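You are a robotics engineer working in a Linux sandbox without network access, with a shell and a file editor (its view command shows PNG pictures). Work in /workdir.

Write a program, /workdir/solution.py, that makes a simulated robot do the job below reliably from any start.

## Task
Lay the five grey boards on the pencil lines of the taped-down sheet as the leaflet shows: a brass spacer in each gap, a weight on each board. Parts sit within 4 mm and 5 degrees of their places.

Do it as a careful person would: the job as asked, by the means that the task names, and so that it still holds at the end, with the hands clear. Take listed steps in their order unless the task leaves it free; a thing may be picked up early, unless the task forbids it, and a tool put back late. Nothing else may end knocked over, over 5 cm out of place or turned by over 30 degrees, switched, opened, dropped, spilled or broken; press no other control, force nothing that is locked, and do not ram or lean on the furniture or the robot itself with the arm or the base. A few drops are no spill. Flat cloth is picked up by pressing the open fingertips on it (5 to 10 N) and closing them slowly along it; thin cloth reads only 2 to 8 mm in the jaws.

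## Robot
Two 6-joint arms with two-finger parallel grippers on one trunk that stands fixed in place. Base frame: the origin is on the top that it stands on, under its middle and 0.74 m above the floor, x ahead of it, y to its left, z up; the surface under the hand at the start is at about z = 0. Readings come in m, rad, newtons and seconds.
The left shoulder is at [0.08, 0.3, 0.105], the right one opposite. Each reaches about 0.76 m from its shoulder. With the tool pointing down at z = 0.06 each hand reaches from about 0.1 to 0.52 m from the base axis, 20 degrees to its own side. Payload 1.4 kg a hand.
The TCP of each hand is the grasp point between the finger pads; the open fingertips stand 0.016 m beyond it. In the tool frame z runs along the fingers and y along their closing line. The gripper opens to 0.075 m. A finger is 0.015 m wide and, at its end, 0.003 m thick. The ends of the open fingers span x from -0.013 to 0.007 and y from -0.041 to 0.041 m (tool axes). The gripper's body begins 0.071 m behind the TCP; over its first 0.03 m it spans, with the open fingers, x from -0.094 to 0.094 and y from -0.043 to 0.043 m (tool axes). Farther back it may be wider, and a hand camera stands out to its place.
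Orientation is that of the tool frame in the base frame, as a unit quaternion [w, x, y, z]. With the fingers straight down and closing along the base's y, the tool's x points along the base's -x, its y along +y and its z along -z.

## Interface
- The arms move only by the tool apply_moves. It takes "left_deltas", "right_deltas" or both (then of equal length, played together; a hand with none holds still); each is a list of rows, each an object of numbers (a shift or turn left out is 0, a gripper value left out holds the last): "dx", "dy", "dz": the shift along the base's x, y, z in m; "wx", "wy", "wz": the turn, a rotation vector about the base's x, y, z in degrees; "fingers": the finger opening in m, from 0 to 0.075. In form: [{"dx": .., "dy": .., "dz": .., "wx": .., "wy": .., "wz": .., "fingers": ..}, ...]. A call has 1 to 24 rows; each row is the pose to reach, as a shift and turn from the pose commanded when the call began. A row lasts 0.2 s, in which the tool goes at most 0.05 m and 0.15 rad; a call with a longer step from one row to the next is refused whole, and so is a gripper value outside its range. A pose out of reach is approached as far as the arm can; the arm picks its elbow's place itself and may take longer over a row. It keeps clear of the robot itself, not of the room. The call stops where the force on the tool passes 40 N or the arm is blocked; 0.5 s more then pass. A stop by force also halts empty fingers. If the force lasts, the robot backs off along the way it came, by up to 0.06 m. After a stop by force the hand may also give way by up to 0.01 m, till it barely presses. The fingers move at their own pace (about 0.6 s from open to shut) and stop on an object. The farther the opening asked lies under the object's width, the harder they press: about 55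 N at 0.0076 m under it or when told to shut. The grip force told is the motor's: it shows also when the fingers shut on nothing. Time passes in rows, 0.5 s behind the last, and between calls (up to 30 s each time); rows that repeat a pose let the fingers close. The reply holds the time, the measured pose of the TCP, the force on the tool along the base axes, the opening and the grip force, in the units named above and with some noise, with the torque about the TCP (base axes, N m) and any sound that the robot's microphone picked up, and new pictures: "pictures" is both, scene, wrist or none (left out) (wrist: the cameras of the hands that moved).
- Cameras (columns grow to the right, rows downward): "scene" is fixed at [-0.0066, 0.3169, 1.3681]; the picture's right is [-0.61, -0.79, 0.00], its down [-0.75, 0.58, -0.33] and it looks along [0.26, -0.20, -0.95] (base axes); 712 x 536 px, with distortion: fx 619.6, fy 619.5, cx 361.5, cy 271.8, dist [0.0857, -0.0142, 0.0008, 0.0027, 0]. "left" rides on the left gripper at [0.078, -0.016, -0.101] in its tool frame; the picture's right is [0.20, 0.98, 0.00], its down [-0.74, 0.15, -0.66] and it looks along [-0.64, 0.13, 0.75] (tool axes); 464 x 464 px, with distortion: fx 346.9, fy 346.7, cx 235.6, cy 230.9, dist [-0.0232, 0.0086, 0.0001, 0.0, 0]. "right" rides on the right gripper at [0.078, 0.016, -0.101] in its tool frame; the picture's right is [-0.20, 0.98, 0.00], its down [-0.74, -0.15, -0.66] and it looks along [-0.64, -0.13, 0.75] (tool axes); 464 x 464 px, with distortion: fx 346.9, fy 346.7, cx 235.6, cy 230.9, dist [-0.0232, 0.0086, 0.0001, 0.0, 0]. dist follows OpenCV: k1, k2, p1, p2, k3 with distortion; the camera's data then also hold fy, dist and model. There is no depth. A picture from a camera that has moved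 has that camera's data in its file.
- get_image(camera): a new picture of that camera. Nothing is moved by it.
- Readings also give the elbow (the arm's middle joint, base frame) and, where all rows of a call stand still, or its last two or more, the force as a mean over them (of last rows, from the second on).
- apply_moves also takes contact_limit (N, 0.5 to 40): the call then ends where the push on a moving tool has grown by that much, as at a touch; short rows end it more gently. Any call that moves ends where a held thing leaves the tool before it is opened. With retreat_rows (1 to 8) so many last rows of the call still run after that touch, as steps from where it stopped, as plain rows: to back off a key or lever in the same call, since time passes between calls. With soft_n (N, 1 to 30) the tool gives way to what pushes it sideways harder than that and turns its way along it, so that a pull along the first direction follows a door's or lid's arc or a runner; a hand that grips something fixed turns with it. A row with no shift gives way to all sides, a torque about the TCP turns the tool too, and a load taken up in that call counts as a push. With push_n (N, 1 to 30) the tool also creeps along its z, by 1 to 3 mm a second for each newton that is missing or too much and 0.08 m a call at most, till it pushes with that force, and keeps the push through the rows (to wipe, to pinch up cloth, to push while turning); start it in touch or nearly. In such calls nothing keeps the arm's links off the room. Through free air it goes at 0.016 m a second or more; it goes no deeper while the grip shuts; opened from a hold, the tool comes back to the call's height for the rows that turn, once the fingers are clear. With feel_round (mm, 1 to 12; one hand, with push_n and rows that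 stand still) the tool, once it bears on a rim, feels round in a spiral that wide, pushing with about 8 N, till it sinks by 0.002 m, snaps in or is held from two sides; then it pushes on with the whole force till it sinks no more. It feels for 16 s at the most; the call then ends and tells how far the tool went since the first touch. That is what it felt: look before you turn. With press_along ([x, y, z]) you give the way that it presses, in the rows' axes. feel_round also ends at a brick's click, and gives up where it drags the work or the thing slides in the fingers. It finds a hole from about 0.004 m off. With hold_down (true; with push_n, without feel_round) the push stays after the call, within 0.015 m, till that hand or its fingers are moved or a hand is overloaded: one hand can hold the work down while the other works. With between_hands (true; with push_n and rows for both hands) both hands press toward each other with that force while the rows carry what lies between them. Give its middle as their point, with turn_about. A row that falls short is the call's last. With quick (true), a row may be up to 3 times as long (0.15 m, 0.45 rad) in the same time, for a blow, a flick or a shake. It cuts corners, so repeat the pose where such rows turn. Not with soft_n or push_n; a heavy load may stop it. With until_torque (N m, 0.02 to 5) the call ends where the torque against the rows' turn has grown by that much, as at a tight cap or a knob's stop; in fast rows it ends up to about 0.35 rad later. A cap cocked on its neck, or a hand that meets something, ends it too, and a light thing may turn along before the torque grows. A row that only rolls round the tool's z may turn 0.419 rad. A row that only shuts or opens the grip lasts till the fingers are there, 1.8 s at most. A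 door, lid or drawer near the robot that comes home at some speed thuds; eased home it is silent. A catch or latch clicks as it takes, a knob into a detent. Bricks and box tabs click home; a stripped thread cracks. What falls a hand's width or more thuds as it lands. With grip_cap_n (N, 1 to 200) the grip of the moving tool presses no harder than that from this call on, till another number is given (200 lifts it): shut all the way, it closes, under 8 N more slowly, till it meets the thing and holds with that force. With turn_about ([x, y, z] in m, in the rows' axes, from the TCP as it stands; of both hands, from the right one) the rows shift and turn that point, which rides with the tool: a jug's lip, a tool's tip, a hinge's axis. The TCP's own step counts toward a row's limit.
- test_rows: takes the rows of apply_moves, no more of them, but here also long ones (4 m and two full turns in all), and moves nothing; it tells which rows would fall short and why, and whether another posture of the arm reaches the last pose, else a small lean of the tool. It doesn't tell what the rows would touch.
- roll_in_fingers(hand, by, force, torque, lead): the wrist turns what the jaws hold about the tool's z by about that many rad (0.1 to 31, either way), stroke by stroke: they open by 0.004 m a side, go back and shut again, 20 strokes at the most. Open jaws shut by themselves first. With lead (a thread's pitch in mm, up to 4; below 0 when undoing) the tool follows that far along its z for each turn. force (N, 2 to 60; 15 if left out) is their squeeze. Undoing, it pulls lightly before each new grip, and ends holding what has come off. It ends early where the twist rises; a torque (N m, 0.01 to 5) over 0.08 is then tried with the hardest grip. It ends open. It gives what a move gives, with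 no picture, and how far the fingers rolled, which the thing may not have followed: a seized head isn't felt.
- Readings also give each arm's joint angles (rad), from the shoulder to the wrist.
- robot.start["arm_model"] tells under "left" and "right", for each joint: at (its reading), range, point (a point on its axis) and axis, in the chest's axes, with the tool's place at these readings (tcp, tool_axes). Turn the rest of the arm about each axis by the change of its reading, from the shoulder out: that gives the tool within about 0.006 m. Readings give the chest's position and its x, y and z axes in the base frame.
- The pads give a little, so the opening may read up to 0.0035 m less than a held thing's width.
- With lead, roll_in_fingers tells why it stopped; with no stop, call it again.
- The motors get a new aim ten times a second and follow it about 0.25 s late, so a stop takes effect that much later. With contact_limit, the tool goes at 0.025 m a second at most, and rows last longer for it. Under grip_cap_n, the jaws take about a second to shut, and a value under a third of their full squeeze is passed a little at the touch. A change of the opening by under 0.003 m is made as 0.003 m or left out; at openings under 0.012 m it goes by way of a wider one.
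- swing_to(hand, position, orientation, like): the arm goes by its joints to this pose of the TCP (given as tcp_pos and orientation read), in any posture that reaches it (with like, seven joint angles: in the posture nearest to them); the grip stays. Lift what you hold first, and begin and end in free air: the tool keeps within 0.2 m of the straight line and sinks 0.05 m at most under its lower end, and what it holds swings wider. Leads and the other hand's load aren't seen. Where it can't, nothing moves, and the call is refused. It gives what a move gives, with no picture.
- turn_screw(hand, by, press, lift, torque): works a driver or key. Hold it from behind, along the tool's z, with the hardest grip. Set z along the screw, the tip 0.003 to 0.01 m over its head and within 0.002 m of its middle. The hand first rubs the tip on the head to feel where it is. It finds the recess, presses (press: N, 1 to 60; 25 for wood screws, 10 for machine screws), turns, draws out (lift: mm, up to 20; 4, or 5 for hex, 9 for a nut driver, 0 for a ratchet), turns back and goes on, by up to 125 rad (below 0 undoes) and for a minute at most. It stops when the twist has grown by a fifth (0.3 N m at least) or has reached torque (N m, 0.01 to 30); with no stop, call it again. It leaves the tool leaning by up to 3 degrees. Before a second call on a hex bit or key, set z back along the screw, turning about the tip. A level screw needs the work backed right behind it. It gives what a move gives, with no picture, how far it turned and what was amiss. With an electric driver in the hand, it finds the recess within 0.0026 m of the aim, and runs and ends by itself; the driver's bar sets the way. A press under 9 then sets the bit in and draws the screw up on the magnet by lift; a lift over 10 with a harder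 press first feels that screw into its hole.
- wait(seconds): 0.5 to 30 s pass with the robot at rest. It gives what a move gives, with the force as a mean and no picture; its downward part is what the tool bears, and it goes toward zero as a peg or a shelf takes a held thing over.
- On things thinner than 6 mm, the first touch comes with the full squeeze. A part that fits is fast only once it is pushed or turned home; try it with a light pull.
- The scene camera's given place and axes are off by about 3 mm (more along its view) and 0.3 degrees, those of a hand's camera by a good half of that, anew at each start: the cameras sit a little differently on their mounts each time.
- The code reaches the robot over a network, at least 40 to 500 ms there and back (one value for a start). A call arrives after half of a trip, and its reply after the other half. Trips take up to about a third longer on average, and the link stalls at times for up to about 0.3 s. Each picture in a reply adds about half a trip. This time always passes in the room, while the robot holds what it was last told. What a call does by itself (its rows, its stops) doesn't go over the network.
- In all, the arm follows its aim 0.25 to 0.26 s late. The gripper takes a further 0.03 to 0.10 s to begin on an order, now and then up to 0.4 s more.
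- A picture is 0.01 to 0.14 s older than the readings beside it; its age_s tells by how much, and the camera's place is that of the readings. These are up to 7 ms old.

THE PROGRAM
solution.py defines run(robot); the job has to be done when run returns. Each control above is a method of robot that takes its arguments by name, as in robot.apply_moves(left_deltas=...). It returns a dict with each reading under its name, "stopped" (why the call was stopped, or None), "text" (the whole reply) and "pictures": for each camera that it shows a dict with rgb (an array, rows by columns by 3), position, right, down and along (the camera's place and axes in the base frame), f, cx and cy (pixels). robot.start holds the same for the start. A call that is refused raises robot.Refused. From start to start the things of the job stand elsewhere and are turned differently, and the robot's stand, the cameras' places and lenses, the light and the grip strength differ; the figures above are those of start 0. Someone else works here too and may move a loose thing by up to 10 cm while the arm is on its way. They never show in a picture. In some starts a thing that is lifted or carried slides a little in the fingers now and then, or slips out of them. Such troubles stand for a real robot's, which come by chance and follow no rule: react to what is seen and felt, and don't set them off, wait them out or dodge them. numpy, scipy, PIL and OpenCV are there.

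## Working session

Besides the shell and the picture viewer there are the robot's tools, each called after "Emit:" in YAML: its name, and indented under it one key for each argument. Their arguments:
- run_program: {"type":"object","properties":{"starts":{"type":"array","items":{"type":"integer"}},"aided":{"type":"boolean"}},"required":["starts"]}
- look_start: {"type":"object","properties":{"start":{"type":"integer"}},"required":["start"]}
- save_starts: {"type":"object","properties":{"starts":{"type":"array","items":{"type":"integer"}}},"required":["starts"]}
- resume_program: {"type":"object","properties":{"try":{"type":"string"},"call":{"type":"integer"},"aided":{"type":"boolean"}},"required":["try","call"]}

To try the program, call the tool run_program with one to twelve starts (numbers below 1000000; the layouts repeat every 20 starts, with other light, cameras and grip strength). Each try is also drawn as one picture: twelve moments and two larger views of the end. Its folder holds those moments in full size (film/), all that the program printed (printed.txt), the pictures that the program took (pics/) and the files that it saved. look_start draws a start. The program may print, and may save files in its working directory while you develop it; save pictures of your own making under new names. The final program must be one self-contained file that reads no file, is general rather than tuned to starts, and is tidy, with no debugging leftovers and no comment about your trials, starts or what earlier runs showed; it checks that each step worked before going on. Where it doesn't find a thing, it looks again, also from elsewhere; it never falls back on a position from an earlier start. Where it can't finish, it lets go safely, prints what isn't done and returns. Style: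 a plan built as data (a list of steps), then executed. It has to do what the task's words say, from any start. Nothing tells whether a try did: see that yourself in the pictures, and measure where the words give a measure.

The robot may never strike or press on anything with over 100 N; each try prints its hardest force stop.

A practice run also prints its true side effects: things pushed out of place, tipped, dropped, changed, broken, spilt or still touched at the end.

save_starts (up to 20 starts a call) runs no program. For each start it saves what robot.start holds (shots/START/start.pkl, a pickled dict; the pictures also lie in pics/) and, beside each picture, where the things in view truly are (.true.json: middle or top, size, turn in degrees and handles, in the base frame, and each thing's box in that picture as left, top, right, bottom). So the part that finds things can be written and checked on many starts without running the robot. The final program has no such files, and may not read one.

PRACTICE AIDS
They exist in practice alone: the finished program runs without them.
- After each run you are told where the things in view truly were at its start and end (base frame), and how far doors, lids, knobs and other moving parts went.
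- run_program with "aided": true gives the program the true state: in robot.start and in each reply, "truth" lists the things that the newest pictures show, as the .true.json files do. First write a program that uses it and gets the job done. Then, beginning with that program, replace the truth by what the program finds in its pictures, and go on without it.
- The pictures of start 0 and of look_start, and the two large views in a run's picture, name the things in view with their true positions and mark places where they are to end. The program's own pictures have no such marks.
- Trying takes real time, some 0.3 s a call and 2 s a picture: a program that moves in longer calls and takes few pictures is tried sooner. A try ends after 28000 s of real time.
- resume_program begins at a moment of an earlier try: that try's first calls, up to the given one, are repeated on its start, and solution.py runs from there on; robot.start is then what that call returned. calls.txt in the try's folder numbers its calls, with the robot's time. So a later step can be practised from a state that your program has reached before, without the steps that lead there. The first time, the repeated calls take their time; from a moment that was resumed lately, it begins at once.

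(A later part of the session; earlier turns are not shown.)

Emit:
run_program:
  starts: [160,162,164,165,166,167,169,170,171,173,174,178]
  aided: true

```text
start 160: the program did not end by itself; ended at 295 s after 122 calls; force stops 0; side effects: none; picture: runs/029_start160/film.png
truly, at the start (base frame, m): grey floor board middle [0.515, -0.3, 0.061], turned 0.0 degrees; long wall board middle [0.47, 0.391, 0.021], turned -90.0 degrees; long wall board middle [0.472, 0.3, 0.021], turned -92.0 degrees; short wall board middle [0.316, 0.389, 0.021], turned -95.0 degrees; short wall board middle [0.315, 0.306, 0.021], turned -92.0 degrees; brass spacer middle [0.366, -0.197, 0.019], turned 102.0 degrees; brass spacer middle [0.35, -0.116, 0.012], turned -90.0 degrees; brass spacer middle [0.25, -0.217, 0.016], turned -139.0 degrees; large iron weight middle [0.442, -0.179, 0.022], turned 1.0 degrees; small iron weight middle [0.383, -0.362, 0.022], turned 47.0 degrees; small iron weight middle [0.441, -0.283, 0.022], turned -69.0 degrees; small iron weight middle [0.589, -0.29, 0.022], turned -124.0 degrees; six-sided bottom board middle [0.33, -0.475, 0.059], turned -180.0 degrees; pressing pad middle [0.465, -0.475, 0.015], turned -90.0 degrees; leaflet middle [0.648, 0.078, 0.133], turned -91.0 degrees; small wall board middle [0.382, -0.615, 0.029], turned -90.0 degrees
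truly, at the end (base frame, m): grey floor board middle [0.515, -0.3, 0.061], turned 0.0 degrees; long wall board middle [0.47, 0.391, 0.021], turned -90.0 degrees; long wall board middle [0.472, 0.3, 0.021], turned -92.0 degrees; short wall board middle [0.316, 0.389, 0.021], turned -95.0 degrees; short wall board middle [0.315, 0.306, 0.021], turned -92.0 degrees; brass spacer middle [0.366, -0.197, 0.019], turned 102.0 degrees; brass spacer middle [0.35, -0.116, 0.012], turned -90.0 degrees; brass spacer middle [0.25, -0.217, 0.016], turned -139.0 degrees; large iron weight middle [0.442, -0.179, 0.022], turned 1.0 degrees; small iron weight middle [0.383, -0.362, 0.022], turned 47.0 degrees; small iron weight middle [0.58, -0.19, 0.022], turned -31.0 degrees; small iron weight middle [0.441, -0.283, 0.022], turned -69.0 degrees; small iron weight middle [0.589, -0.29, 0.022], turned -124.0 degrees; pressing pad middle [0.465, -0.475, 0.015], turned -90.0 degrees; small wall board middle [0.49, -0.615, 0.029], turned -90.0 degrees; small wall board middle [0.454, -0.615, 0.029], turned -90.0 degrees

start 162: the program ran to its end; ended at 1709 s after 735 calls; force stops 0; side effects: none; picture: runs/029_start162/film.png
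truly, at the start (base frame, m): grey floor board middle [0.515, -0.2, 0.061], turned 0.0 degrees; long wall board middle [0.472, 0.49, 0.021], turned -88.0 degrees; long wall board middle [0.472, 0.4, 0.021], turned -92.0 degrees; short wall board middle [0.322, 0.49, 0.021], turned -91.0 degrees; short wall board middle [0.327, 0.396, 0.021], turned -92.0 degrees; brass spacer middle [0.442, -0.244, 0.012], turned 53.0 degrees; brass spacer middle [0.11, -0.135, 0.012], turned 141.0 degrees; brass spacer middle [0.212, -0.037, 0.012], turned -44.0 degrees; large iron weight middle [0.492, -0.059, 0.022], turned -100.0 degrees; small iron weight middle [0.408, -0.137, 0.022], turned -115.0 degrees; small iron weight middle [0.598, -0.109, 0.022], turned 178.0 degrees; small iron weight middle [0.623, -0.248, 0.022], turned -71.0 degrees; small iron weight middle [0.128, -0.009, 0.022], turned 86.0 degrees; six-sided bottom board middle [0.33, -0.375, 0.059], turned -180.0 degrees; pressing pad middle [0.465, -0.375, 0.015], turned -90.0 degrees; small wall board middle [0.382, -0.515, 0.029], turned -90.0 degrees
truly, at the end (base frame, m): grey floor board middle [0.375, 0.161, 0.013], turned -90.0 degrees; long wall board middle [0.375, 0.074, 0.013], turned -90.0 degrees; long wall board middle [0.375, 0.248, 0.013], turned -90.0 degrees; short wall board middle [0.278, 0.159, 0.013], turned -180.0 degrees; short wall board middle [0.47, 0.16, 0.013], turned -180.0 degrees; brass spacer middle [0.376, 0.103, 0.024], turned 90.0 degrees; brass spacer middle [0.375, 0.219, 0.024], turned -89.0 degrees; brass spacer middle [0.307, 0.16, 0.024], turned 0.0 degrees; brass spacer middle [0.442, 0.159, 0.024], turned 0.0 degrees; large iron weight middle [0.376,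 0.161, 0.036], turned -87.0 degrees; small iron weight middle [0.376, 0.249, 0.036], turned -116.0 degrees; small iron weight middle [0.376, 0.071, 0.036], turned -172.0 degrees; small iron weight middle [0.276, 0.158, 0.036], turned -36.0 degrees; small iron weight middle [0.475, 0.158, 0.036], turned -59.0 degrees; small wall board middle [0.31, -0.515, 0.029], turned -90.0 degrees; six-sided bottom board middle [0.33, -0.375, 0.059], turned -180.0 degrees

start 164: the program ran to its end; ended at 1194 s after 575 calls; force stops 0; side effects: none; picture: runs/029_start164/film.png
truly, at the start (base frame, m): grey floor board middle [0.465, -0.35, 0.061], turned 0.0 degrees; long wall board middle [0.419, 0.344, 0.021], turned -92.0 degrees; long wall board middle [0.422, 0.25, 0.021], turned -92.0 degrees; short wall board middle [0.279, 0.346, 0.021], turned -87.0 degrees; short wall board middle [0.279, 0.243, 0.021], turned -88.0 degrees; brass spacer middle [0.425, -0.226, 0.012], turned 3.0 degrees; brass spacer middle [0.522, -0.235, 0.012], turned 149.0 degrees; brass spacer middle [0.539, -0.342, 0.012], turned 83.0 degrees; brass spacer middle [0.399, -0.409, 0.012], turned -1.0 degrees; large iron weight middle [0.367, -0.282, 0.022], turned 84.0 degrees; small iron weight middle [0.154, -0.211, 0.022], turned 126.0 degrees; small iron weight middle [0.621, -0.322, 0.022], turned -77.0 degrees; small iron weight middle [0.623, -0.231, 0.022], turned 63.0 degrees; pressing pad middle [0.415, -0.525, 0.015], turned -90.0 degrees; leaflet middle [0.594, 0.04, 0.133], turned -90.0 degrees; small wall board middle [0.332, -0.665, 0.029], turned -90.0 degrees
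truly, at the end (base frame, m): grey floor board middle [0.324, 0.01, 0.013], turned -90.0 degrees; long wall board middle [0.325, -0.077, 0.013], turned -90.0 degrees; long wall board middle [0.324, 0.097, 0.013], turned -90.0 degrees; short wall board middle [0.227, 0.011, 0.013], turned -180.0 degrees; short wall board middle [0.422, 0.01, 0.013], turned -180.0 degrees; brass spacer middle [0.392, 0.009, 0.024], turned 1.0 degrees; brass spacer middle [0.328, -0.048, 0.024], turned 90.0 degrees; brass spacer middle [0.256, 0.01, 0.024], turned 180.0 degrees; brass spacer middle [0.325, 0.068, 0.024], turned 90.0 degrees; large iron weight middle [0.326, 0.01, 0.036], turned 84.0 degrees; small iron weight middle [0.425, 0.01, 0.036], turned 179.0 degrees; small iron weight middle [0.327, -0.079, 0.036], turned -82.0 degrees; small iron weight middle [0.226, 0.011, 0.036], turned 65.0 degrees; small iron weight middle [0.325, 0.1, 0.036], turned -3.0 degrees; six-sided bottom board middle [0.28, -0.525, 0.059], turned -180.0 degrees; small wall board middle [0.26, -0.665, 0.029], turned -90.0 degrees

start 165: the program ran to its end; ended at 1838 s after 828 calls; force stops 0; side effects: none; picture: runs/029_start165/film.png
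truly, at the start (base frame, m): grey floor board middle [0.515, -0.1, 0.061], turned 0.0 degrees; long wall board middle [0.469, 0.592, 0.021], turned -86.0 degrees; long wall board middle [0.472, 0.498, 0.021], turned -89.0 degrees; short wall board middle [0.324, 0.586, 0.021], turned -89.0 degrees; short wall board middle [0.332, 0.495, 0.021], turned -92.0 degrees; brass spacer middle [0.661, 0.024, 0.012], turned -96.0 degrees; brass spacer middle [0.155, -0.17, 0.012], turned -157.0 degrees; brass spacer middle [0.64, -0.135, 0.012], turned -9.0 degrees; brass spacer middle [0.411, 0.017, 0.012], turned 88.0 degrees; large iron weight middle [0.501, 0.053, 0.022], turned -92.0 degrees; small iron weight middle [0.397, -0.131, 0.022], turned 11.0 degrees; small iron weight middle [0.403, -0.056, 0.022], turned 72.0 degrees; small iron weight middle [0.114, 0.004, 0.022], turned 17.0 degrees; small iron weight middle [0.45, -0.189, 0.022], turned -170.0 degrees; six-sided bottom board middle [0.33, -0.275, 0.059], turned -180.0 degrees; pressing pad middle [0.465, -0.275, 0.015], turned -90.0 degrees
truly, at the end (base frame, m): grey floor board middle [0.376, 0.26, 0.013], turned -90.0 degrees; long wall board middle [0.377, 0.173, 0.013], turned -90.0 degrees; long wall board middle [0.374, 0.348, 0.013], turned -90.0 degrees; short wall board middle [0.279, 0.26, 0.013], turned 180.0 degrees; short wall board middle [0.474, 0.261, 0.013], turned 180.0 degrees; brass spacer middle [0.307, 0.26, 0.024], turned 180.0 degrees; brass spacer middle [0.376, 0.319, 0.024], turned 90.0 degrees; brass spacer middle [0.375, 0.201, 0.024], turned 90.0 degrees; brass spacer middle [0.445, 0.26, 0.024], turned 179.0 degrees; large iron weight middle [0.376, 0.262, 0.036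], turned -94.0 degrees; small iron weight middle [0.374, 0.172, 0.036], turned 19.0 degrees; small iron weight middle [0.475, 0.258, 0.036], turned 118.0 degrees; small iron weight middle [0.375, 0.349, 0.036], turned 16.0 degrees; small iron weight middle [0.276, 0.261, 0.036], turned -84.0 degrees; small wall board middle [0.31, -0.415, 0.029], turned -90.0 degrees; small wall board middle [0.346, -0.415, 0.029], turned -90.0 degrees

start 166: the program ran to its end; ended at 1643 s after 657 calls; force stops 0; side effects: none; picture: runs/029_start166/film.png
truly, at the start (base frame, m): grey floor board middle [0.365, -0.2, 0.061], turned 0.0 degrees; long wall board middle [0.322, 0.49, 0.021], turned -88.0 degrees; long wall board middle [0.322, 0.4, 0.021], turned -92.0 degrees; short wall board middle [0.172, 0.49, 0.021], turned -91.0 degrees; short wall board middle [0.167, 0.406, 0.021], turned -83.0 degrees; brass spacer middle [0.302, -0.195, 0.012], turned 178.0 degrees; brass spacer middle [-0.03, -0.193, 0.012], turned -155.0 degrees; brass spacer middle [0.417, -0.3, 0.012], turned 19.0 degrees; large iron weight middle [0.522, -0.161, 0.022], turned 145.0 degrees; small iron weight middle [0.485, -0.067, 0.022], turned -138.0 degrees; small iron weight middle [0.303, -0.271, 0.022], turned 32.0 degrees; small iron weight middle [0.276, -0.032, 0.022], turned 95.0 degrees; leaflet middle [0.501, 0.193, 0.133], turned -90.0 degrees; pressing pad middle [0.315, -0.375, 0.015], turned -90.0 degrees; six-sided bottom board middle [0.18, -0.375, 0.059], turned -180.0 degrees; small wall board middle [0.34, -0.515, 0.029], turned -90.0 degrees
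truly, at the end (base frame, m): grey floor board middle [0.225, 0.16, 0.013], turned -90.0 degrees; long wall board middle [0.225, 0.247, 0.013], turned -90.0 degrees; long wall board middle [0.226, 0.073, 0.013], turned -90.0 degrees; short wall board middle [0.322, 0.159, 0.013], turned -180.0 degrees; brass spacer middle [0.226, 0.219, 0.024], turned 89.0 degrees; brass spacer middle [0.293, 0.16, 0.025], turned -178.0 degrees; brass spacer middle [0.227, 0.101, 0.024], turned 90.0 degrees; large iron weight middle [0.225, 0.158, 0.036], turned 166.0 degrees; small iron weight middle [0.226, 0.071, 0.036], turned 45.0 degrees; small iron weight middle [0.323, 0.159, 0.036], turned 122.0 degrees; small iron weight middle [0.224, 0.247, 0.036], turned -12.0 degrees; small wall board middle [0.16, -0.515, 0.029], turned -90.0 degrees; six-sided bottom board middle [0.18, -0.375, 0.059], turned -180.0 degrees; small wall board middle [0.196, -0.515, 0.029], turned -90.0 degrees; small wall board middle [0.232, -0.515, 0.029], turned -90.0 degrees; small wall board middle [0.268, -0.515, 0.029], turned -90.0 degrees

start 167: the program ran to its end; ended at 1085 s after 540 calls; force stops 0; side effects: none; picture: runs/029_start167/film.png
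truly, at the start (base frame, m): grey floor board middle [0.465, -0.15, 0.061], turned 0.0 degrees; long wall board middle [0.429, 0.533, 0.021], turned -86.0 degrees; long wall board middle [0.419, 0.451, 0.021], turned -96.0 degrees; short wall board middle [0.279, 0.535, 0.021], turned -84.0 degrees; short wall board middle [0.272, 0.45, 0.021], turned -87.0 degrees; brass spacer middle [0.171, 0.037, 0.012], turned -100.0 degrees; brass spacer middle [0.152, -0.081, 0.012], turned 55.0 degrees; brass spacer middle [0.317, -0.087, 0.012], turned -180.0 degrees; brass spacer middle [0.549, -0.101, 0.012], turned -123.0 degrees; large iron weight middle [0.438, -0.038, 0.022], turned -102.0 degrees; small iron weight middle [0.372, -0.147, 0.022], turned -1.0 degrees; small iron weight middle [0.357, -0.086, 0.022], turned -133.0 degrees; small iron weight middle [0.35, 0.018, 0.022], turned 8.0 degrees; small iron weight middle [0.29, -0.219, 0.022], turned 168.0 degrees; pressing pad middle [0.415, -0.325, 0.015], turned -90.0 degrees; six-sided bottom board middle [0.28, -0.325, 0.059], turned -180.0 degrees
truly, at the end (base frame, m): grey floor board middle [0.325, 0.209, 0.013], turned -90.0 degrees; long wall board middle [0.324, 0.121, 0.013], turned -90.0 degrees; long wall board middle [0.325, 0.297, 0.013], turned -90.0 degrees; short wall board middle [0.422, 0.209, 0.013], turned 0.0 degrees; short wall board middle [0.229, 0.209, 0.013], turned -180.0 degrees; brass spacer middle [0.325, 0.268, 0.024], turned -91.0 degrees; brass spacer middle [0.394, 0.209, 0.024], turned 179.0 degrees; brass spacer middle [0.258, 0.209, 0.024], turned 180.0 degrees; brass spacer middle [0.326, 0.151, 0.024], turned -90.0 degrees; large iron weight middle [0.325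, 0.21, 0.036], turned -84.0 degrees; small iron weight middle [0.325, 0.122, 0.036], turned 20.0 degrees; small iron weight middle [0.325, 0.299, 0.036], turned -120.0 degrees; small iron weight middle [0.424, 0.209, 0.036], turned 34.0 degrees; small iron weight middle [0.224, 0.208, 0.036], turned -92.0 degrees; small wall board middle [0.26, -0.465, 0.029], turned -90.0 degrees; small wall board middle [0.296, -0.465, 0.029], turned -90.0 degrees

start 169: the program ran to its end; ended at 3806 s after 1777 calls; force stops 0; side effects: none; picture: runs/029_start169/film.png
truly, at the start (base frame, m): grey floor board middle [0.515, -0.3, 0.061], turned 0.0 degrees; long wall board middle [0.471, 0.385, 0.021], turned -90.0 degrees; long wall board middle [0.465, 0.306, 0.021], turned -85.0 degrees; short wall board middle [0.318, 0.394, 0.021], turned -83.0 degrees; short wall board middle [0.327, 0.309, 0.021], turned -90.0 degrees; brass spacer middle [0.583, -0.193, 0.012], turned -108.0 degrees; brass spacer middle [0.661, -0.183, 0.012], turned 162.0 degrees; brass spacer middle [0.206, -0.272, 0.012], turned 49.0 degrees; brass spacer middle [0.349, -0.358, 0.017], turned -162.0 degrees; large iron weight middle [0.403, -0.184, 0.022], turned 11.0 degrees; small iron weight middle [0.375, -0.121, 0.022], turned 153.0 degrees; small iron weight middle [0.148, -0.132, 0.022], turned 82.0 degrees; small iron weight middle [0.453, -0.257, 0.022], turned -52.0 degrees; small iron weight middle [0.13, -0.348, 0.022], turned 21.0 degrees; six-sided bottom board middle [0.33, -0.475, 0.059], turned -180.0 degrees; pressing pad middle [0.465, -0.475, 0.015], turned -90.0 degrees
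truly, at the end (base frame, m): grey floor board middle [0.518, -0.315, 0.061], turned 0.0 degrees; long wall board middle [0.471, 0.385, 0.021], turned -90.0 degrees; long wall board middle [0.465, 0.306, 0.021], turned -85.0 degrees; short wall board middle [0.318, 0.394, 0.021], turned -83.0 degrees; short wall board middle [0.327, 0.309, 0.021], turned -90.0 degrees; brass spacer middle [0.583, -0.193, 0.012], turned -108.0 degrees; brass spacer middle [0.661, -0.183, 0.012], turned 162.0 degrees; brass spacer middle [0.349, -0.358, 0.017], turned -162.0 degrees; large iron weight middle [0.403, -0.184, 0.022], turned 11.0 degrees; small iron weight middle [0.375, -0.121, 0.022], turned 153.0 degrees; small iron weight middle [0.148, -0.132, 0.022], turned 82.0 degrees; small iron weight middle [0.453, -0.257, 0.022], turned -52.0 degrees; small iron weight middle [0.13, -0.348, 0.022], turned 21.0 degrees; six-sided bottom board middle [0.33, -0.475, 0.059], turned -180.0 degrees; small wall board middle [0.31, -0.615, 0.029], turned -90.0 degrees; small wall board middle [0.346, -0.615, 0.029], turned -90.0 degrees

start 170: the program ran to its end; ended at 2846 s after 1132 calls; force stops 0; side effects: none; picture: runs/029_start170/film.png
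truly, at the start (base frame, m): grey floor board middle [0.515, -0.35, 0.061], turned 0.0 degrees; long wall board middle [0.472, 0.34, 0.021], turned -88.0 degrees; long wall board middle [0.47, 0.248, 0.021], turned -96.0 degrees; short wall board middle [0.326, 0.336, 0.021], turned -85.0 degrees; short wall board middle [0.322, 0.248, 0.021], turned -80.0 degrees; brass spacer middle [0.336, -0.166, 0.009], turned 104.0 degrees; brass spacer middle [0.169, -0.114, 0.012], turned 42.0 degrees; brass spacer middle [0.391, -0.428, 0.012], turned -71.0 degrees; brass spacer middle [0.189, -0.375, 0.012], turned -126.0 degrees; large iron weight middle [0.586, -0.241, 0.022], turned 57.0 degrees; small iron weight middle [0.683, -0.296, 0.022], turned -47.0 degrees; small iron weight middle [0.555, -0.43, 0.022], turned 170.0 degrees; small iron weight middle [0.463, -0.172, 0.022], turned -140.0 degrees; small iron weight middle [0.442, -0.23, 0.022], turned -124.0 degrees; six-sided bottom board middle [0.33, -0.525, 0.059], turned -180.0 degrees; pressing pad middle [0.465, -0.525, 0.015], turned -90.0 degrees
truly, at the end (base frame, m): grey floor board middle [0.374, 0.013, 0.013], turned -90.0 degrees; long wall board middle [0.472, 0.34, 0.021], turned -88.0 degrees; long wall board middle [0.47, 0.248, 0.021], turned -96.0 degrees; short wall board middle [0.326, 0.336, 0.021], turned -85.0 degrees; short wall board middle [0.322, 0.248, 0.021], turned -80.0 degrees; brass spacer middle [0.169, -0.114, 0.012], turned 42.0 degrees; brass spacer middle [0.391, -0.428, 0.012], turned -71.0 degrees; brass spacer middle [0.189, -0.375, 0.012], turned -126.0 degrees; large iron weight middle [0.586, -0.241, 0.022], turned 57.0 degrees; small iron weight middle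 [0.683, -0.296, 0.022], turned -47.0 degrees; small iron weight middle [0.555, -0.43, 0.022], turned 170.0 degrees; small iron weight middle [0.463, -0.172, 0.022], turned -140.0 degrees; small iron weight middle [0.442, -0.23, 0.022], turned -124.0 degrees; six-sided bottom board middle [0.33, -0.525, 0.059], turned -180.0 degrees; small wall board middle [0.31, -0.665, 0.029], turned -90.0 degrees; small wall board middle [0.346, -0.665, 0.029], turned -90.0 degrees

start 171: the program ran to its end; ended at 1834 s after 859 calls; force stops 0; side effects: none; picture: runs/029_start171/film.png
truly, at the start (base frame, m): grey floor board middle [0.515, -0.1, 0.061], turned 0.0 degrees; long wall board middle [0.476, 0.593, 0.021], turned -91.0 degrees; long wall board middle [0.472, 0.5, 0.021], turned -92.0 degrees; short wall board middle [0.318, 0.585, 0.021], turned -83.0 degrees; short wall board middle [0.312, 0.491, 0.021], turned -90.0 degrees; brass spacer middle [0.337, -0.015, 0.021], turned 35.0 degrees; brass spacer middle [0.179, -0.152, 0.012], turned -105.0 degrees; brass spacer middle [0.439, -0.114, 0.012], turned -178.0 degrees; brass spacer middle [0.401, -0.183, 0.012], turned -90.0 degrees; large iron weight middle [0.426, -0.01, 0.022], turned 66.0 degrees; small iron weight middle [0.234, -0.05, 0.022], turned -173.0 degrees; small iron weight middle [0.433, 0.071, 0.022], turned -10.0 degrees; small iron weight middle [0.649, -0.028, 0.022], turned 133.0 degrees; small iron weight middle [0.537, 0.014, 0.022], turned -41.0 degrees; six-sided bottom board middle [0.33, -0.275, 0.059], turned -180.0 degrees; pressing pad middle [0.465, -0.275, 0.015], turned -90.0 degrees
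truly, at the end (base frame, m): grey floor board middle [0.375, 0.259, 0.013], turned -90.0 degrees; long wall board middle [0.375, 0.172, 0.013], turned -89.0 degrees; long wall board middle [0.376, 0.348, 0.013], turned -90.0 degrees; short wall board middle [0.326, 0.328, 0.016], turned -156.0 degrees; short wall board middle [0.472, 0.259, 0.013], turned 0.0 degrees; brass spacer middle [0.337, -0.015, 0.021], turned 35.0 degrees; brass spacer middle [0.179, -0.152, 0.012], turned -105.0 degrees; brass spacer middle [0.439, -0.114, 0.012], turned -178.0 degrees; brass spacer middle [0.401, -0.183, 0.012], turned -90.0 degrees; large iron weight middle [0.377, 0.26, 0.036], turned 67.0 degrees; small iron weight middle [0.234, -0.05, 0.022], turned -173.0 degrees; small iron weight middle [0.433, 0.071, 0.022], turned -10.0 degrees; small iron weight middle [0.649, -0.028, 0.022], turned 133.0 degrees; small iron weight middle [0.537, 0.014, 0.022], turned -41.0 degrees; six-sided bottom board middle [0.33, -0.275, 0.059], turned -180.0 degrees

start 173: the program ran to its end; ended at 1132 s after 560 calls; force stops 0; side effects: none; picture: runs/029_start173/film.png
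truly, at the start (base frame, m): grey floor board middle [0.515, -0.1, 0.061], turned 0.0 degrees; long wall board middle [0.478, 0.583, 0.021], turned -93.0 degrees; long wall board middle [0.467, 0.503, 0.021], turned -88.0 degrees; short wall board middle [0.33, 0.584, 0.021], turned -94.0 degrees; short wall board middle [0.321, 0.499, 0.021], turned -87.0 degrees; brass spacer middle [0.693, -0.102, 0.012], turned -66.0 degrees; brass spacer middle [0.106, -0.099, 0.012], turned -34.0 degrees; brass spacer middle [0.422, -0.098, 0.012], turned -61.0 degrees; brass spacer middle [0.317, -0.127, 0.021], turned -26.0 degrees; large iron weight middle [0.492, 0.04, 0.022], turned 157.0 degrees; small iron weight middle [0.395, 0.056, 0.022], turned 139.0 degrees; small iron weight middle [0.16, 0.153, 0.022], turned -180.0 degrees; small iron weight middle [0.643, -0.027, 0.022], turned 41.0 degrees; small iron weight middle [0.388, -0.173, 0.022], turned -172.0 degrees; six-sided bottom board middle [0.33, -0.275, 0.059], turned -180.0 degrees; pressing pad middle [0.465, -0.275, 0.015], turned -90.0 degrees
truly, at the end (base frame, m): grey floor board middle [0.376, 0.26, 0.013], turned -90.0 degrees; long wall board middle [0.373, 0.348, 0.013], turned -90.0 degrees; long wall board middle [0.374, 0.172, 0.013], turned -90.0 degrees; short wall board middle [0.278, 0.26, 0.013], turned -180.0 degrees; short wall board middle [0.473, 0.26, 0.013], turned 180.0 degrees; brass spacer middle [0.307, 0.26, 0.024], turned 0.0 degrees; brass spacer middle [0.374, 0.319, 0.024], turned 90.0 degrees; brass spacer middle [0.375, 0.201, 0.024], turned -90.0 degrees; brass spacer middle [0.445, 0.259, 0.024], turned 0.0 degrees; large iron weight middle [0.376, 0.26,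 0.036], turned -175.0 degrees; small iron weight middle [0.475, 0.258, 0.036], turned 150.0 degrees; small iron weight middle [0.375, 0.348, 0.036], turned 179.0 degrees; small iron weight middle [0.275, 0.261, 0.036], turned 83.0 degrees; small iron weight middle [0.374, 0.172, 0.036], turned -178.0 degrees; small wall board middle [0.31, -0.415, 0.029], turned -90.0 degrees; small wall board middle [0.346, -0.415, 0.029], turned -90.0 degrees

start 174: the program ran to its end; ended at 1221 s after 575 calls; force stops 0; side effects: none; picture: runs/029_start174/film.png
truly, at the start (base frame, m): grey floor board middle [0.515, -0.2, 0.061], turned 0.0 degrees; long wall board middle [0.472, 0.49, 0.021], turned -88.0 degrees; long wall board middle [0.472, 0.4, 0.021], turned -92.0 degrees; short wall board middle [0.329, 0.485, 0.021], turned -90.0 degrees; short wall board middle [0.322, 0.4, 0.021], turned -87.0 degrees; brass spacer middle [0.313, -0.017, 0.02], turned 113.0 degrees; brass spacer middle [0.374, -0.093, 0.014], turned -163.0 degrees; brass spacer middle [0.624, -0.101, 0.012], turned -118.0 degrees; brass spacer middle [0.421, -0.235, 0.012], turned 109.0 degrees; large iron weight middle [0.214, -0.106, 0.022], turned -170.0 degrees; small iron weight middle [0.431, -0.043, 0.022], turned 153.0 degrees; small iron weight middle [0.427, -0.167, 0.022], turned 73.0 degrees; small iron weight middle [0.495, -0.057, 0.022], turned 57.0 degrees; small iron weight middle [0.561, -0.283, 0.022], turned 160.0 degrees; six-sided bottom board middle [0.33, -0.375, 0.059], turned -180.0 degrees; pressing pad middle [0.465, -0.375, 0.015], turned -90.0 degrees
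truly, at the end (base frame, m): grey floor board middle [0.373, 0.161, 0.013], turned -90.0 degrees; long wall board middle [0.375, 0.073, 0.013], turned -90.0 degrees; long wall board middle [0.374, 0.248, 0.013], turned -90.0 degrees; short wall board middle [0.276, 0.16, 0.013], turned -180.0 degrees; short wall board middle [0.471, 0.162, 0.013], turned 180.0 degrees; brass spacer middle [0.443, 0.159, 0.024], turned 180.0 degrees; brass spacer middle [0.374, 0.219, 0.024], turned -89.0 degrees; brass spacer middle [0.305, 0.159, 0.024], turned -179.0 degrees; brass spacer middle [0.376, 0.103, 0.024], turned 90.0 degrees; large iron weight middle [0.375, 0.16, 0.036], turned -162.0 degrees; small iron weight middle [0.474, 0.162, 0.036], turned -170.0 degrees; small iron weight middle [0.374, 0.073, 0.036], turned 81.0 degrees; small iron weight middle [0.375, 0.249, 0.036], turned 56.0 degrees; small iron weight middle [0.275, 0.161, 0.036], turned -147.0 degrees; small wall board middle [0.31, -0.515, 0.029], turned -90.0 degrees; six-sided bottom board middle [0.33, -0.375, 0.059], turned -180.0 degrees

start 178: the program ran to its end; ended at 1567 s after 681 calls; force stops 0; side effects: none; picture: runs/029_start178/film.png
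truly, at the start (base frame, m): grey floor board middle [0.465, -0.3, 0.061], turned 0.0 degrees; long wall board middle [0.419, 0.391, 0.021], turned -96.0 degrees; long wall board middle [0.422, 0.3, 0.021], turned -92.0 degrees; short wall board middle [0.275, 0.389, 0.021], turned -99.0 degrees; short wall board middle [0.278, 0.298, 0.021], turned -81.0 degrees; brass spacer middle [0.148, -0.227, 0.012], turned -147.0 degrees; brass spacer middle [0.193, -0.196, 0.009], turned -2.0 degrees; brass spacer middle [0.31, -0.286, 0.02], turned 95.0 degrees; brass spacer middle [0.489, -0.187, 0.012], turned -85.0 degrees; large iron weight middle [0.353, -0.347, 0.022], turned 107.0 degrees; small iron weight middle [0.38, -0.208, 0.022], turned 128.0 degrees; small iron weight middle [0.418, -0.35, 0.022], turned 174.0 degrees; small iron weight middle [0.617, -0.342, 0.022], turned -172.0 degrees; small iron weight middle [0.624, -0.212, 0.022], turned 162.0 degrees; pressing pad middle [0.415, -0.475, 0.015], turned -90.0 degrees; six-sided bottom board middle [0.28, -0.475, 0.059], turned -180.0 degrees
truly, at the end (base frame, m): grey floor board middle [0.325, 0.058, 0.013], turned -90.0 degrees; long wall board middle [0.325, -0.027, 0.013], turned -90.0 degrees; long wall board middle [0.325, 0.148, 0.013], turned -90.0 degrees; short wall board middle [0.422, 0.061, 0.013], turned 180.0 degrees; short wall board middle [0.227, 0.06, 0.013], turned -180.0 degrees; brass spacer middle [0.326, 0.001, 0.024], turned -90.0 degrees; brass spacer middle [0.256, 0.06, 0.024], turned -180.0 degrees; brass spacer middle [0.392, 0.061, 0.024], turned -180.0 degrees; brass spacer middle [0.326, 0.118, 0.024], turned -90.0 degrees; large iron weight middle [0.325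, 0.06, 0.036], turned 143.0 degrees; small iron weight middle [0.324, 0.149, 0.036], turned -159.0 degrees; small iron weight middle [0.422, 0.059, 0.036], turned 169.0 degrees; small iron weight middle [0.323, -0.029, 0.036], turned -172.0 degrees; small iron weight middle [0.226, 0.06, 0.036], turned 164.0 degrees; six-sided bottom board middle [0.28, -0.475, 0.059], turned -180.0 degrees; small wall board middle [0.26, -0.615, 0.029], turned -90.0 degrees
```

```bash
cd /workdir && ls && ls -d */029* 2>/dev/null | head -20; wc -l src/*.py
```

```text
base.py
cal0.py
dev_e10.py
dev_e5.py
dev_e6.py
dev_e7.py
dev_e8.py
dev_e9.py
dev_log.py
dev_r.py
dev_x.py
dl.py
e1.py
e2.py
e3.py
e4.py
e5.py
e6.py
e7.py
e8.py
e9.py
ed.py
ev.py
lib0.py
mk.sh
o1.txt
o2.txt
old
p.out
pics
plot.py
res.py
runs
self.pkl
sh.py
shots
solution.py
src
start0
sweep.pkl
t1.py
t10.py
t11.py
t12.py
t13.py
t14.py
t15.py
t16.py
t17.py
t18.py
t19.py
t2.py
t20.py
t21.py
t22.py
t23.py
t24.py
t25.py
t26.py
t27.py
t28.py
t29.py
t3.py
t30.py
t31.py
t32.py
t33.py
t34.py
t35.py
t36.py
t37.py
t4.py
t40.py
t41.py
t42.py
t43.py
t44.py
t45.py
t46.py
t47.py
t48.py
t49.py
t5.py
t50.py
t51.py
t52.py
t53.py
t54.py
t55.py
t56.py
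t57.py
t58.py
t59.py
t6.py
t60.py
t61.py
t62.py
t63.py
t64.py
t65.py
t66.py
t67.py
t68.py
t69.py
t7.py
t70.py
t71.py
t72.py
t73.py
t74.py
t75.py
t76.py
t77.py
t78.py
t79.py
t8.py
t80.py
t81.py
t82.py
t83.py
t84.py
t85.py
t86.py
t87.py
t88.py
t89.py
t9.py
t90.py
t91.py
t92.py
t93.py
t94.py
t95.py
t96.py
t97.py
v
vf.py
vis0.py
runs/029_start160
runs/029_start162
runs/029_start164
runs/029_start165
runs/029_start166
runs/029_start167
runs/029_start169
runs/029_start170
runs/029_start171
runs/029_start173
runs/029_start174
runs/029_start178
   113 src/p1_geometry.py
   274 src/p2_arm.py
   241 src/p3_room.py
   258 src/p4_view.py
   341 src/p5_things.py
   212 src/p6_look.py
   220 src/p7_plan.py
   211 src/p8_handle.py
   310 src/p9_job.py
  2180 total
```

```bash
cd /workdir && ls -la runs/029_start160 | head -20; tail -5 runs/029_start160/calls.txt | cut -c1-300; tail -30 runs/029_start160/printed.txt | cut -c1-250; tail -15 runs/029_start160/events.txt | cut -c1-250; cat dev_log.py
```

```text
total 1400
drwxr-xr-x   4 agent agent    4096 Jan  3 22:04 .
drwxr-xr-x 118 agent agent    4096 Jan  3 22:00 ..
-rw-r--r--   1 agent agent    2672 Jan  1  1970 calls.txt
-rw-r--r--   1 agent agent      65 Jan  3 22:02 events.txt
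drwxr-xr-x   2 agent agent    4096 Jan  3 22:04 film
-rw-r--r--   1 agent agent 1296807 Jan  1  1970 film.png
drwxr-xr-x   2 agent agent    4096 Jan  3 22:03 pics
-rw-r--r--   1 agent agent       0 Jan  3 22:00 printed.txt
-rw-r--r--   1 agent agent  109067 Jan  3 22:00 solution.py
118 283.6 s apply_moves
119 283.9 s get_image
120 288.6 s apply_moves
121 288.9 s get_image
122 294.8 s apply_moves
   32     87 calibrated left 14
   55    142 calibrated right 24


import pickle, time, traceback
LOG=[]; EV=[]; STATE={}
def note(*a):
    EV.append(' '.join(str(x) for x in a)); open('events.txt','a').write('%5d %6.0f '%(STATE['robot'].n,STATE['robot'].t)+EV[-1]+'\n')
class Spy:
    def __init__(s,r): s.r=r; s.start=r.start; s.n=0; s.t=0; s.truth=None
    def __getattr__(s,k):
        if k.startswith('__'): raise AttributeError(k)
        f=getattr(s.r,k)
        if k=='Refused': return f
        def g(**kw):
            r=f(**kw); s.n+=1; s.t=r.get('t',s.t) or s.t
            if k=='get_image': s.truth=r.get('truth')
            odd=[l for l in r['text'].split('\n') if not l.startswith(('t:','left_','right_','chest','left joints allow','right joints allow'))] if k!='get_image' else []
            if odd or r.get('stopped'): note('STOP' if r.get('stopped') else 'TEXT',r.get('stopped'),' | '.join(odd)[:400],r.get('left_width'),r.get('right_width'))
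            s.last=r
            return r
        return g
    def __reduce__(s): return (int,())
def keep(v,arm=None):
    job=STATE.get('job'); v.index=len(LOG)
    LOG.append(dict(tag=STATE.get('tag'),picture=dict(v.picture,rgb=cv2.imencode('.png',v.picture['rgb'])[1]),camera=v.camera,hand=v.hand_hulls,name=arm.name if arm else 'scene',white=None if arm is None else arm.white,
      joints=None if arm is None else arm.joints,aim=None if arm is None else arm.aim,tool=None if arm is None else arm.tool,width=None if arm is None else arm.width,truth=STATE['robot'].truth,call=STATE['robot'].n,
      things=[(t.kind.name,t.pose.copy(),t.laid,arm is not None and t is arm.holding) for t in job.room.things] if job and job.room else []))
_vi=View.__init__
def _init(s,picture,camera,white=None,hand=(),doubt=2*MM): _vi(s,picture,camera,white,hand,doubt); s.hand_hulls=hand
View.__init__=_init
_hv=hand_view
def hand_view(arm):
    v=_hv(arm); keep(v,arm); return v
_sv=scene_view
def scene_view(arms,white=None):
    v=_sv(arms,white); keep(v); LOG[-1]['white']=white; return v
def f1(v,k=1e3): return '['+' '.join('%.1f'%(x*k) for x in v)+']'
def wrap(name,after=None,tag=True):
    f=globals()[name]
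    def g(*a,**k):
        old=STATE.get('tag')
        if tag: STATE['tag']=name
        try: r=f(*a,**k)
        finally: STATE['tag']=old
        if after: after(r,*a,**k)
        return r
    globals()[name]=g
def _fit(r,thing,views,spread,reach=0.012,pivot=None):
    if STATE.get('tag')=='locate' or STATE.get('tag')=='put' and (reach==0.005 or r[1]>0.55):
        d=difference(r[0],thing.pose); note('  fit',STATE['tag'],thing.kind.name,[v.index for v in views],'%.2f'%r[1],f1(d[3:]),f1(d[:3],1/DEG))
    STATE.setdefault('fits',[]).append((STATE.get('tag'),thing.kind.name,[v.index for v in views],thing.pose,r[0],r[1])) if STATE.get('tag') in('locate','put') else 0
wrap('fit',_fit,False)
def _sight(r,room,arm):
    LOG[-1]['drift']=r[1]
wrap('sight',_sight,False)
wrap('calibrate',lambda r,room,arm:note('calibrated',arm.name,len(LOG)))
wrap('look_round',lambda r,room,*a:note('stock',len(LOG),' '.join(sorted(t.kind.name[0]+t.kind.name.split()[-1][:2] for t in room.things))))
wrap('best_move',lambda m,*a:note('MOVE',m.thing.kind.name,f1(m.thing.middle),m.arm.name,'cost %.0f'%m.cost,'tilt %.0f'%(np.arccos(min(1,-m.tool[2,2]))/DEG),'w',m.grip.width,'final' if m.final else 'relay'))
wrap('locate'); wrap('put',lambda r,room,arm,*a:note('  put')); wrap('pick',lambda r,room,m:note('  picked, width',m.arm.width)); wrap('push',lambda r,room,arm,thing,grip,out,end:note('  pushed',arm.name,out,'tilt %.0f'%(np.arccos(min(1,-(end@grip.tool)[2,2]))/DEG),'miss [] []'))
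_ease=Arm.ease
def ease(s,tools,shake=1.8,rest=8,**o):
    _ease(s,tools,shake,rest,**o); STATE.setdefault('ease',[]).append((s.name,STATE.get('tag'),s.load,shake,rest,tools[-1],s.tool,s.postures(tools[-1]),s.joints,s.aim,s.trim.copy(),STATE['robot'].n))
Arm.ease=ease
_adv=Job.advance
def checkpoint(job):
    STATE.setdefault('points',{})[STATE['robot'].n]=pickle.dumps(dict(sheet=job.room.sheet,white=job.room.white,full=np.packbits(job.room.full),things=[(t.kind.name,t.pose,t.laid,t.measured) for t in job.room.things],looks=[PLAN.index(r) for r in job.looks],
        parts={PLAN.index(k):job.room.things.index(t) for k,t in job.layout.parts.items()},
        arms=[{k:v for k,v in a.__dict__.items() if k not in('robot','sight','holding')} for a in job.arms],sights=[(dict(a.sight.picture,rgb=None),np.packbits(a.sight.free)) for a in job.arms]))
def advance(s,step):
    checkpoint(s); note('ADVANCE',str(step)[4:]); _adv(s,step)
_me=Job.measure
def measure(s,thing):
    _me(s,thing); L=s.layout
    for step in [k for k,t in L.parts.items() if t is thing]:
        g=L.goal(step); d=difference(inverse(g)@nearest_like(L.parts[step],g),np.eye(4)); note('  => fault %.2f'%L.miss(step),f1(d[3:]),f1(d[:3],1/DEG))
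Job.advance=advance; Job.measure=measure
_rev=Job.review
def review(s):
    checkpoint(s); note('REVIEW'); _rev(s); note('flagged',*[PLAN.index(k) for k,t in s.layout.parts.items() if not t.laid])
Job.review=review
_print=print
def print(*a):
    import sys; e=sys.exc_info()[1]; note('PRINT',*a)
    if e is not None and not isinstance(e,Trouble): note('CRASH',traceback.format_exc()[-1500:])
_ji=Job.__init__
def _jinit(s,robot): _ji(s,robot); STATE['job']=s
Job.__init__=_jinit
def restore(job,blob):
    d=pickle.loads(blob); KK={k.name:k for k in GRIPS}
    for a,e,(p,free) in zip(job.arms,d['arms'],d['sights']):
        a.__dict__.update(e); a.sight=View(dict(p,rgb=np.zeros((464,464,3),np.uint8)),np.eye(4)); a.sight.free=np.unpackbits(free)[:464*464].reshape(464,464)>0
    job.room=Room(d['sheet'],job.arms,d['white']); job.room.full=np.unpackbits(d['full'])[:job.room.full.size].reshape(ROOM_CELLS)>0
    job.room.things=[Thing(KK[n],*e) for n,*e in d['things']]; job.looks={PLAN[w] for w in d['looks']}; job.layout=Layout(d['sheet']); job.layout.parts={PLAN[k]:job.room.things[i] for k,i in d['parts'].items()}
_tr=travel
def travel(room,arm,goal,fingers=None):
    try: _tr(room,arm,goal,fingers)
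    except NoWay:
        note('NOWAY',arm.name,f1(arm.joints,1/DEG),f1(goal,1/DEG)); STATE.setdefault('noway',[]).append(dict(name=arm.name,joints=arm.joints,goal=goal,full=np.packbits(room.full),things=[(t.kind.name,t.pose,t.laid) for t in room.things],held=arm.held if arm.holding else None)); raise
RESUME=None; UPTO=None
_run=run
def run(robot):
    spy=STATE['robot']=Spy(robot)
    if UPTO: del PLAN[UPTO:]
    if RESUME:
        import base64,zlib; call,blob=min(RESUME.items(),key=lambda e:abs(e[0]-robot.start['t']))[1]; _ex=Job.execute; Job.execute=lambda s,plan:(restore(s,zlib.decompress(base64.b64decode(blob))),_ex(s,plan)); spy.n=call
        if not spy.start.get('pictures') or 'left' not in spy.start['pictures'] or 'right' not in spy.start['pictures']:
            fake=dict(right=[1,0,0],down=[0,1,0],along=[0,0,1],position=[0,0,0]); spy.start=dict(spy.start,pictures=dict(left=fake,right=fake))
    try: _run(spy)
    except Exception: note('CRASH',traceback.format_exc()[-1500:]); _print('crash')
    finally:
        job=STATE['job']; note('END',len(LOG),'views')
        data=dict(views=LOG,noway=STATE.get('noway'),fits=STATE.get('fits'),ease=STATE.get('ease'),points=STATE.get('points'),sheet=job.room.sheet if job.room else None,things=[(t.kind.name,t.pose,t.laid) for t in job.room.things] if job.room else [])
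        for a in job.arms: data[a.name]=dict(errors=a.errors,sightings=a.sightings,mount=a.nominal_mount,white=a.white)
        pickle.dump(data,open('data.pkl','wb'))
        import gzip; pickle.dump(dict(data,views=[dict(e,picture=dict(e['picture'],rgb=None)) for e in LOG]),gzip.open('small.gz','wb'))
```

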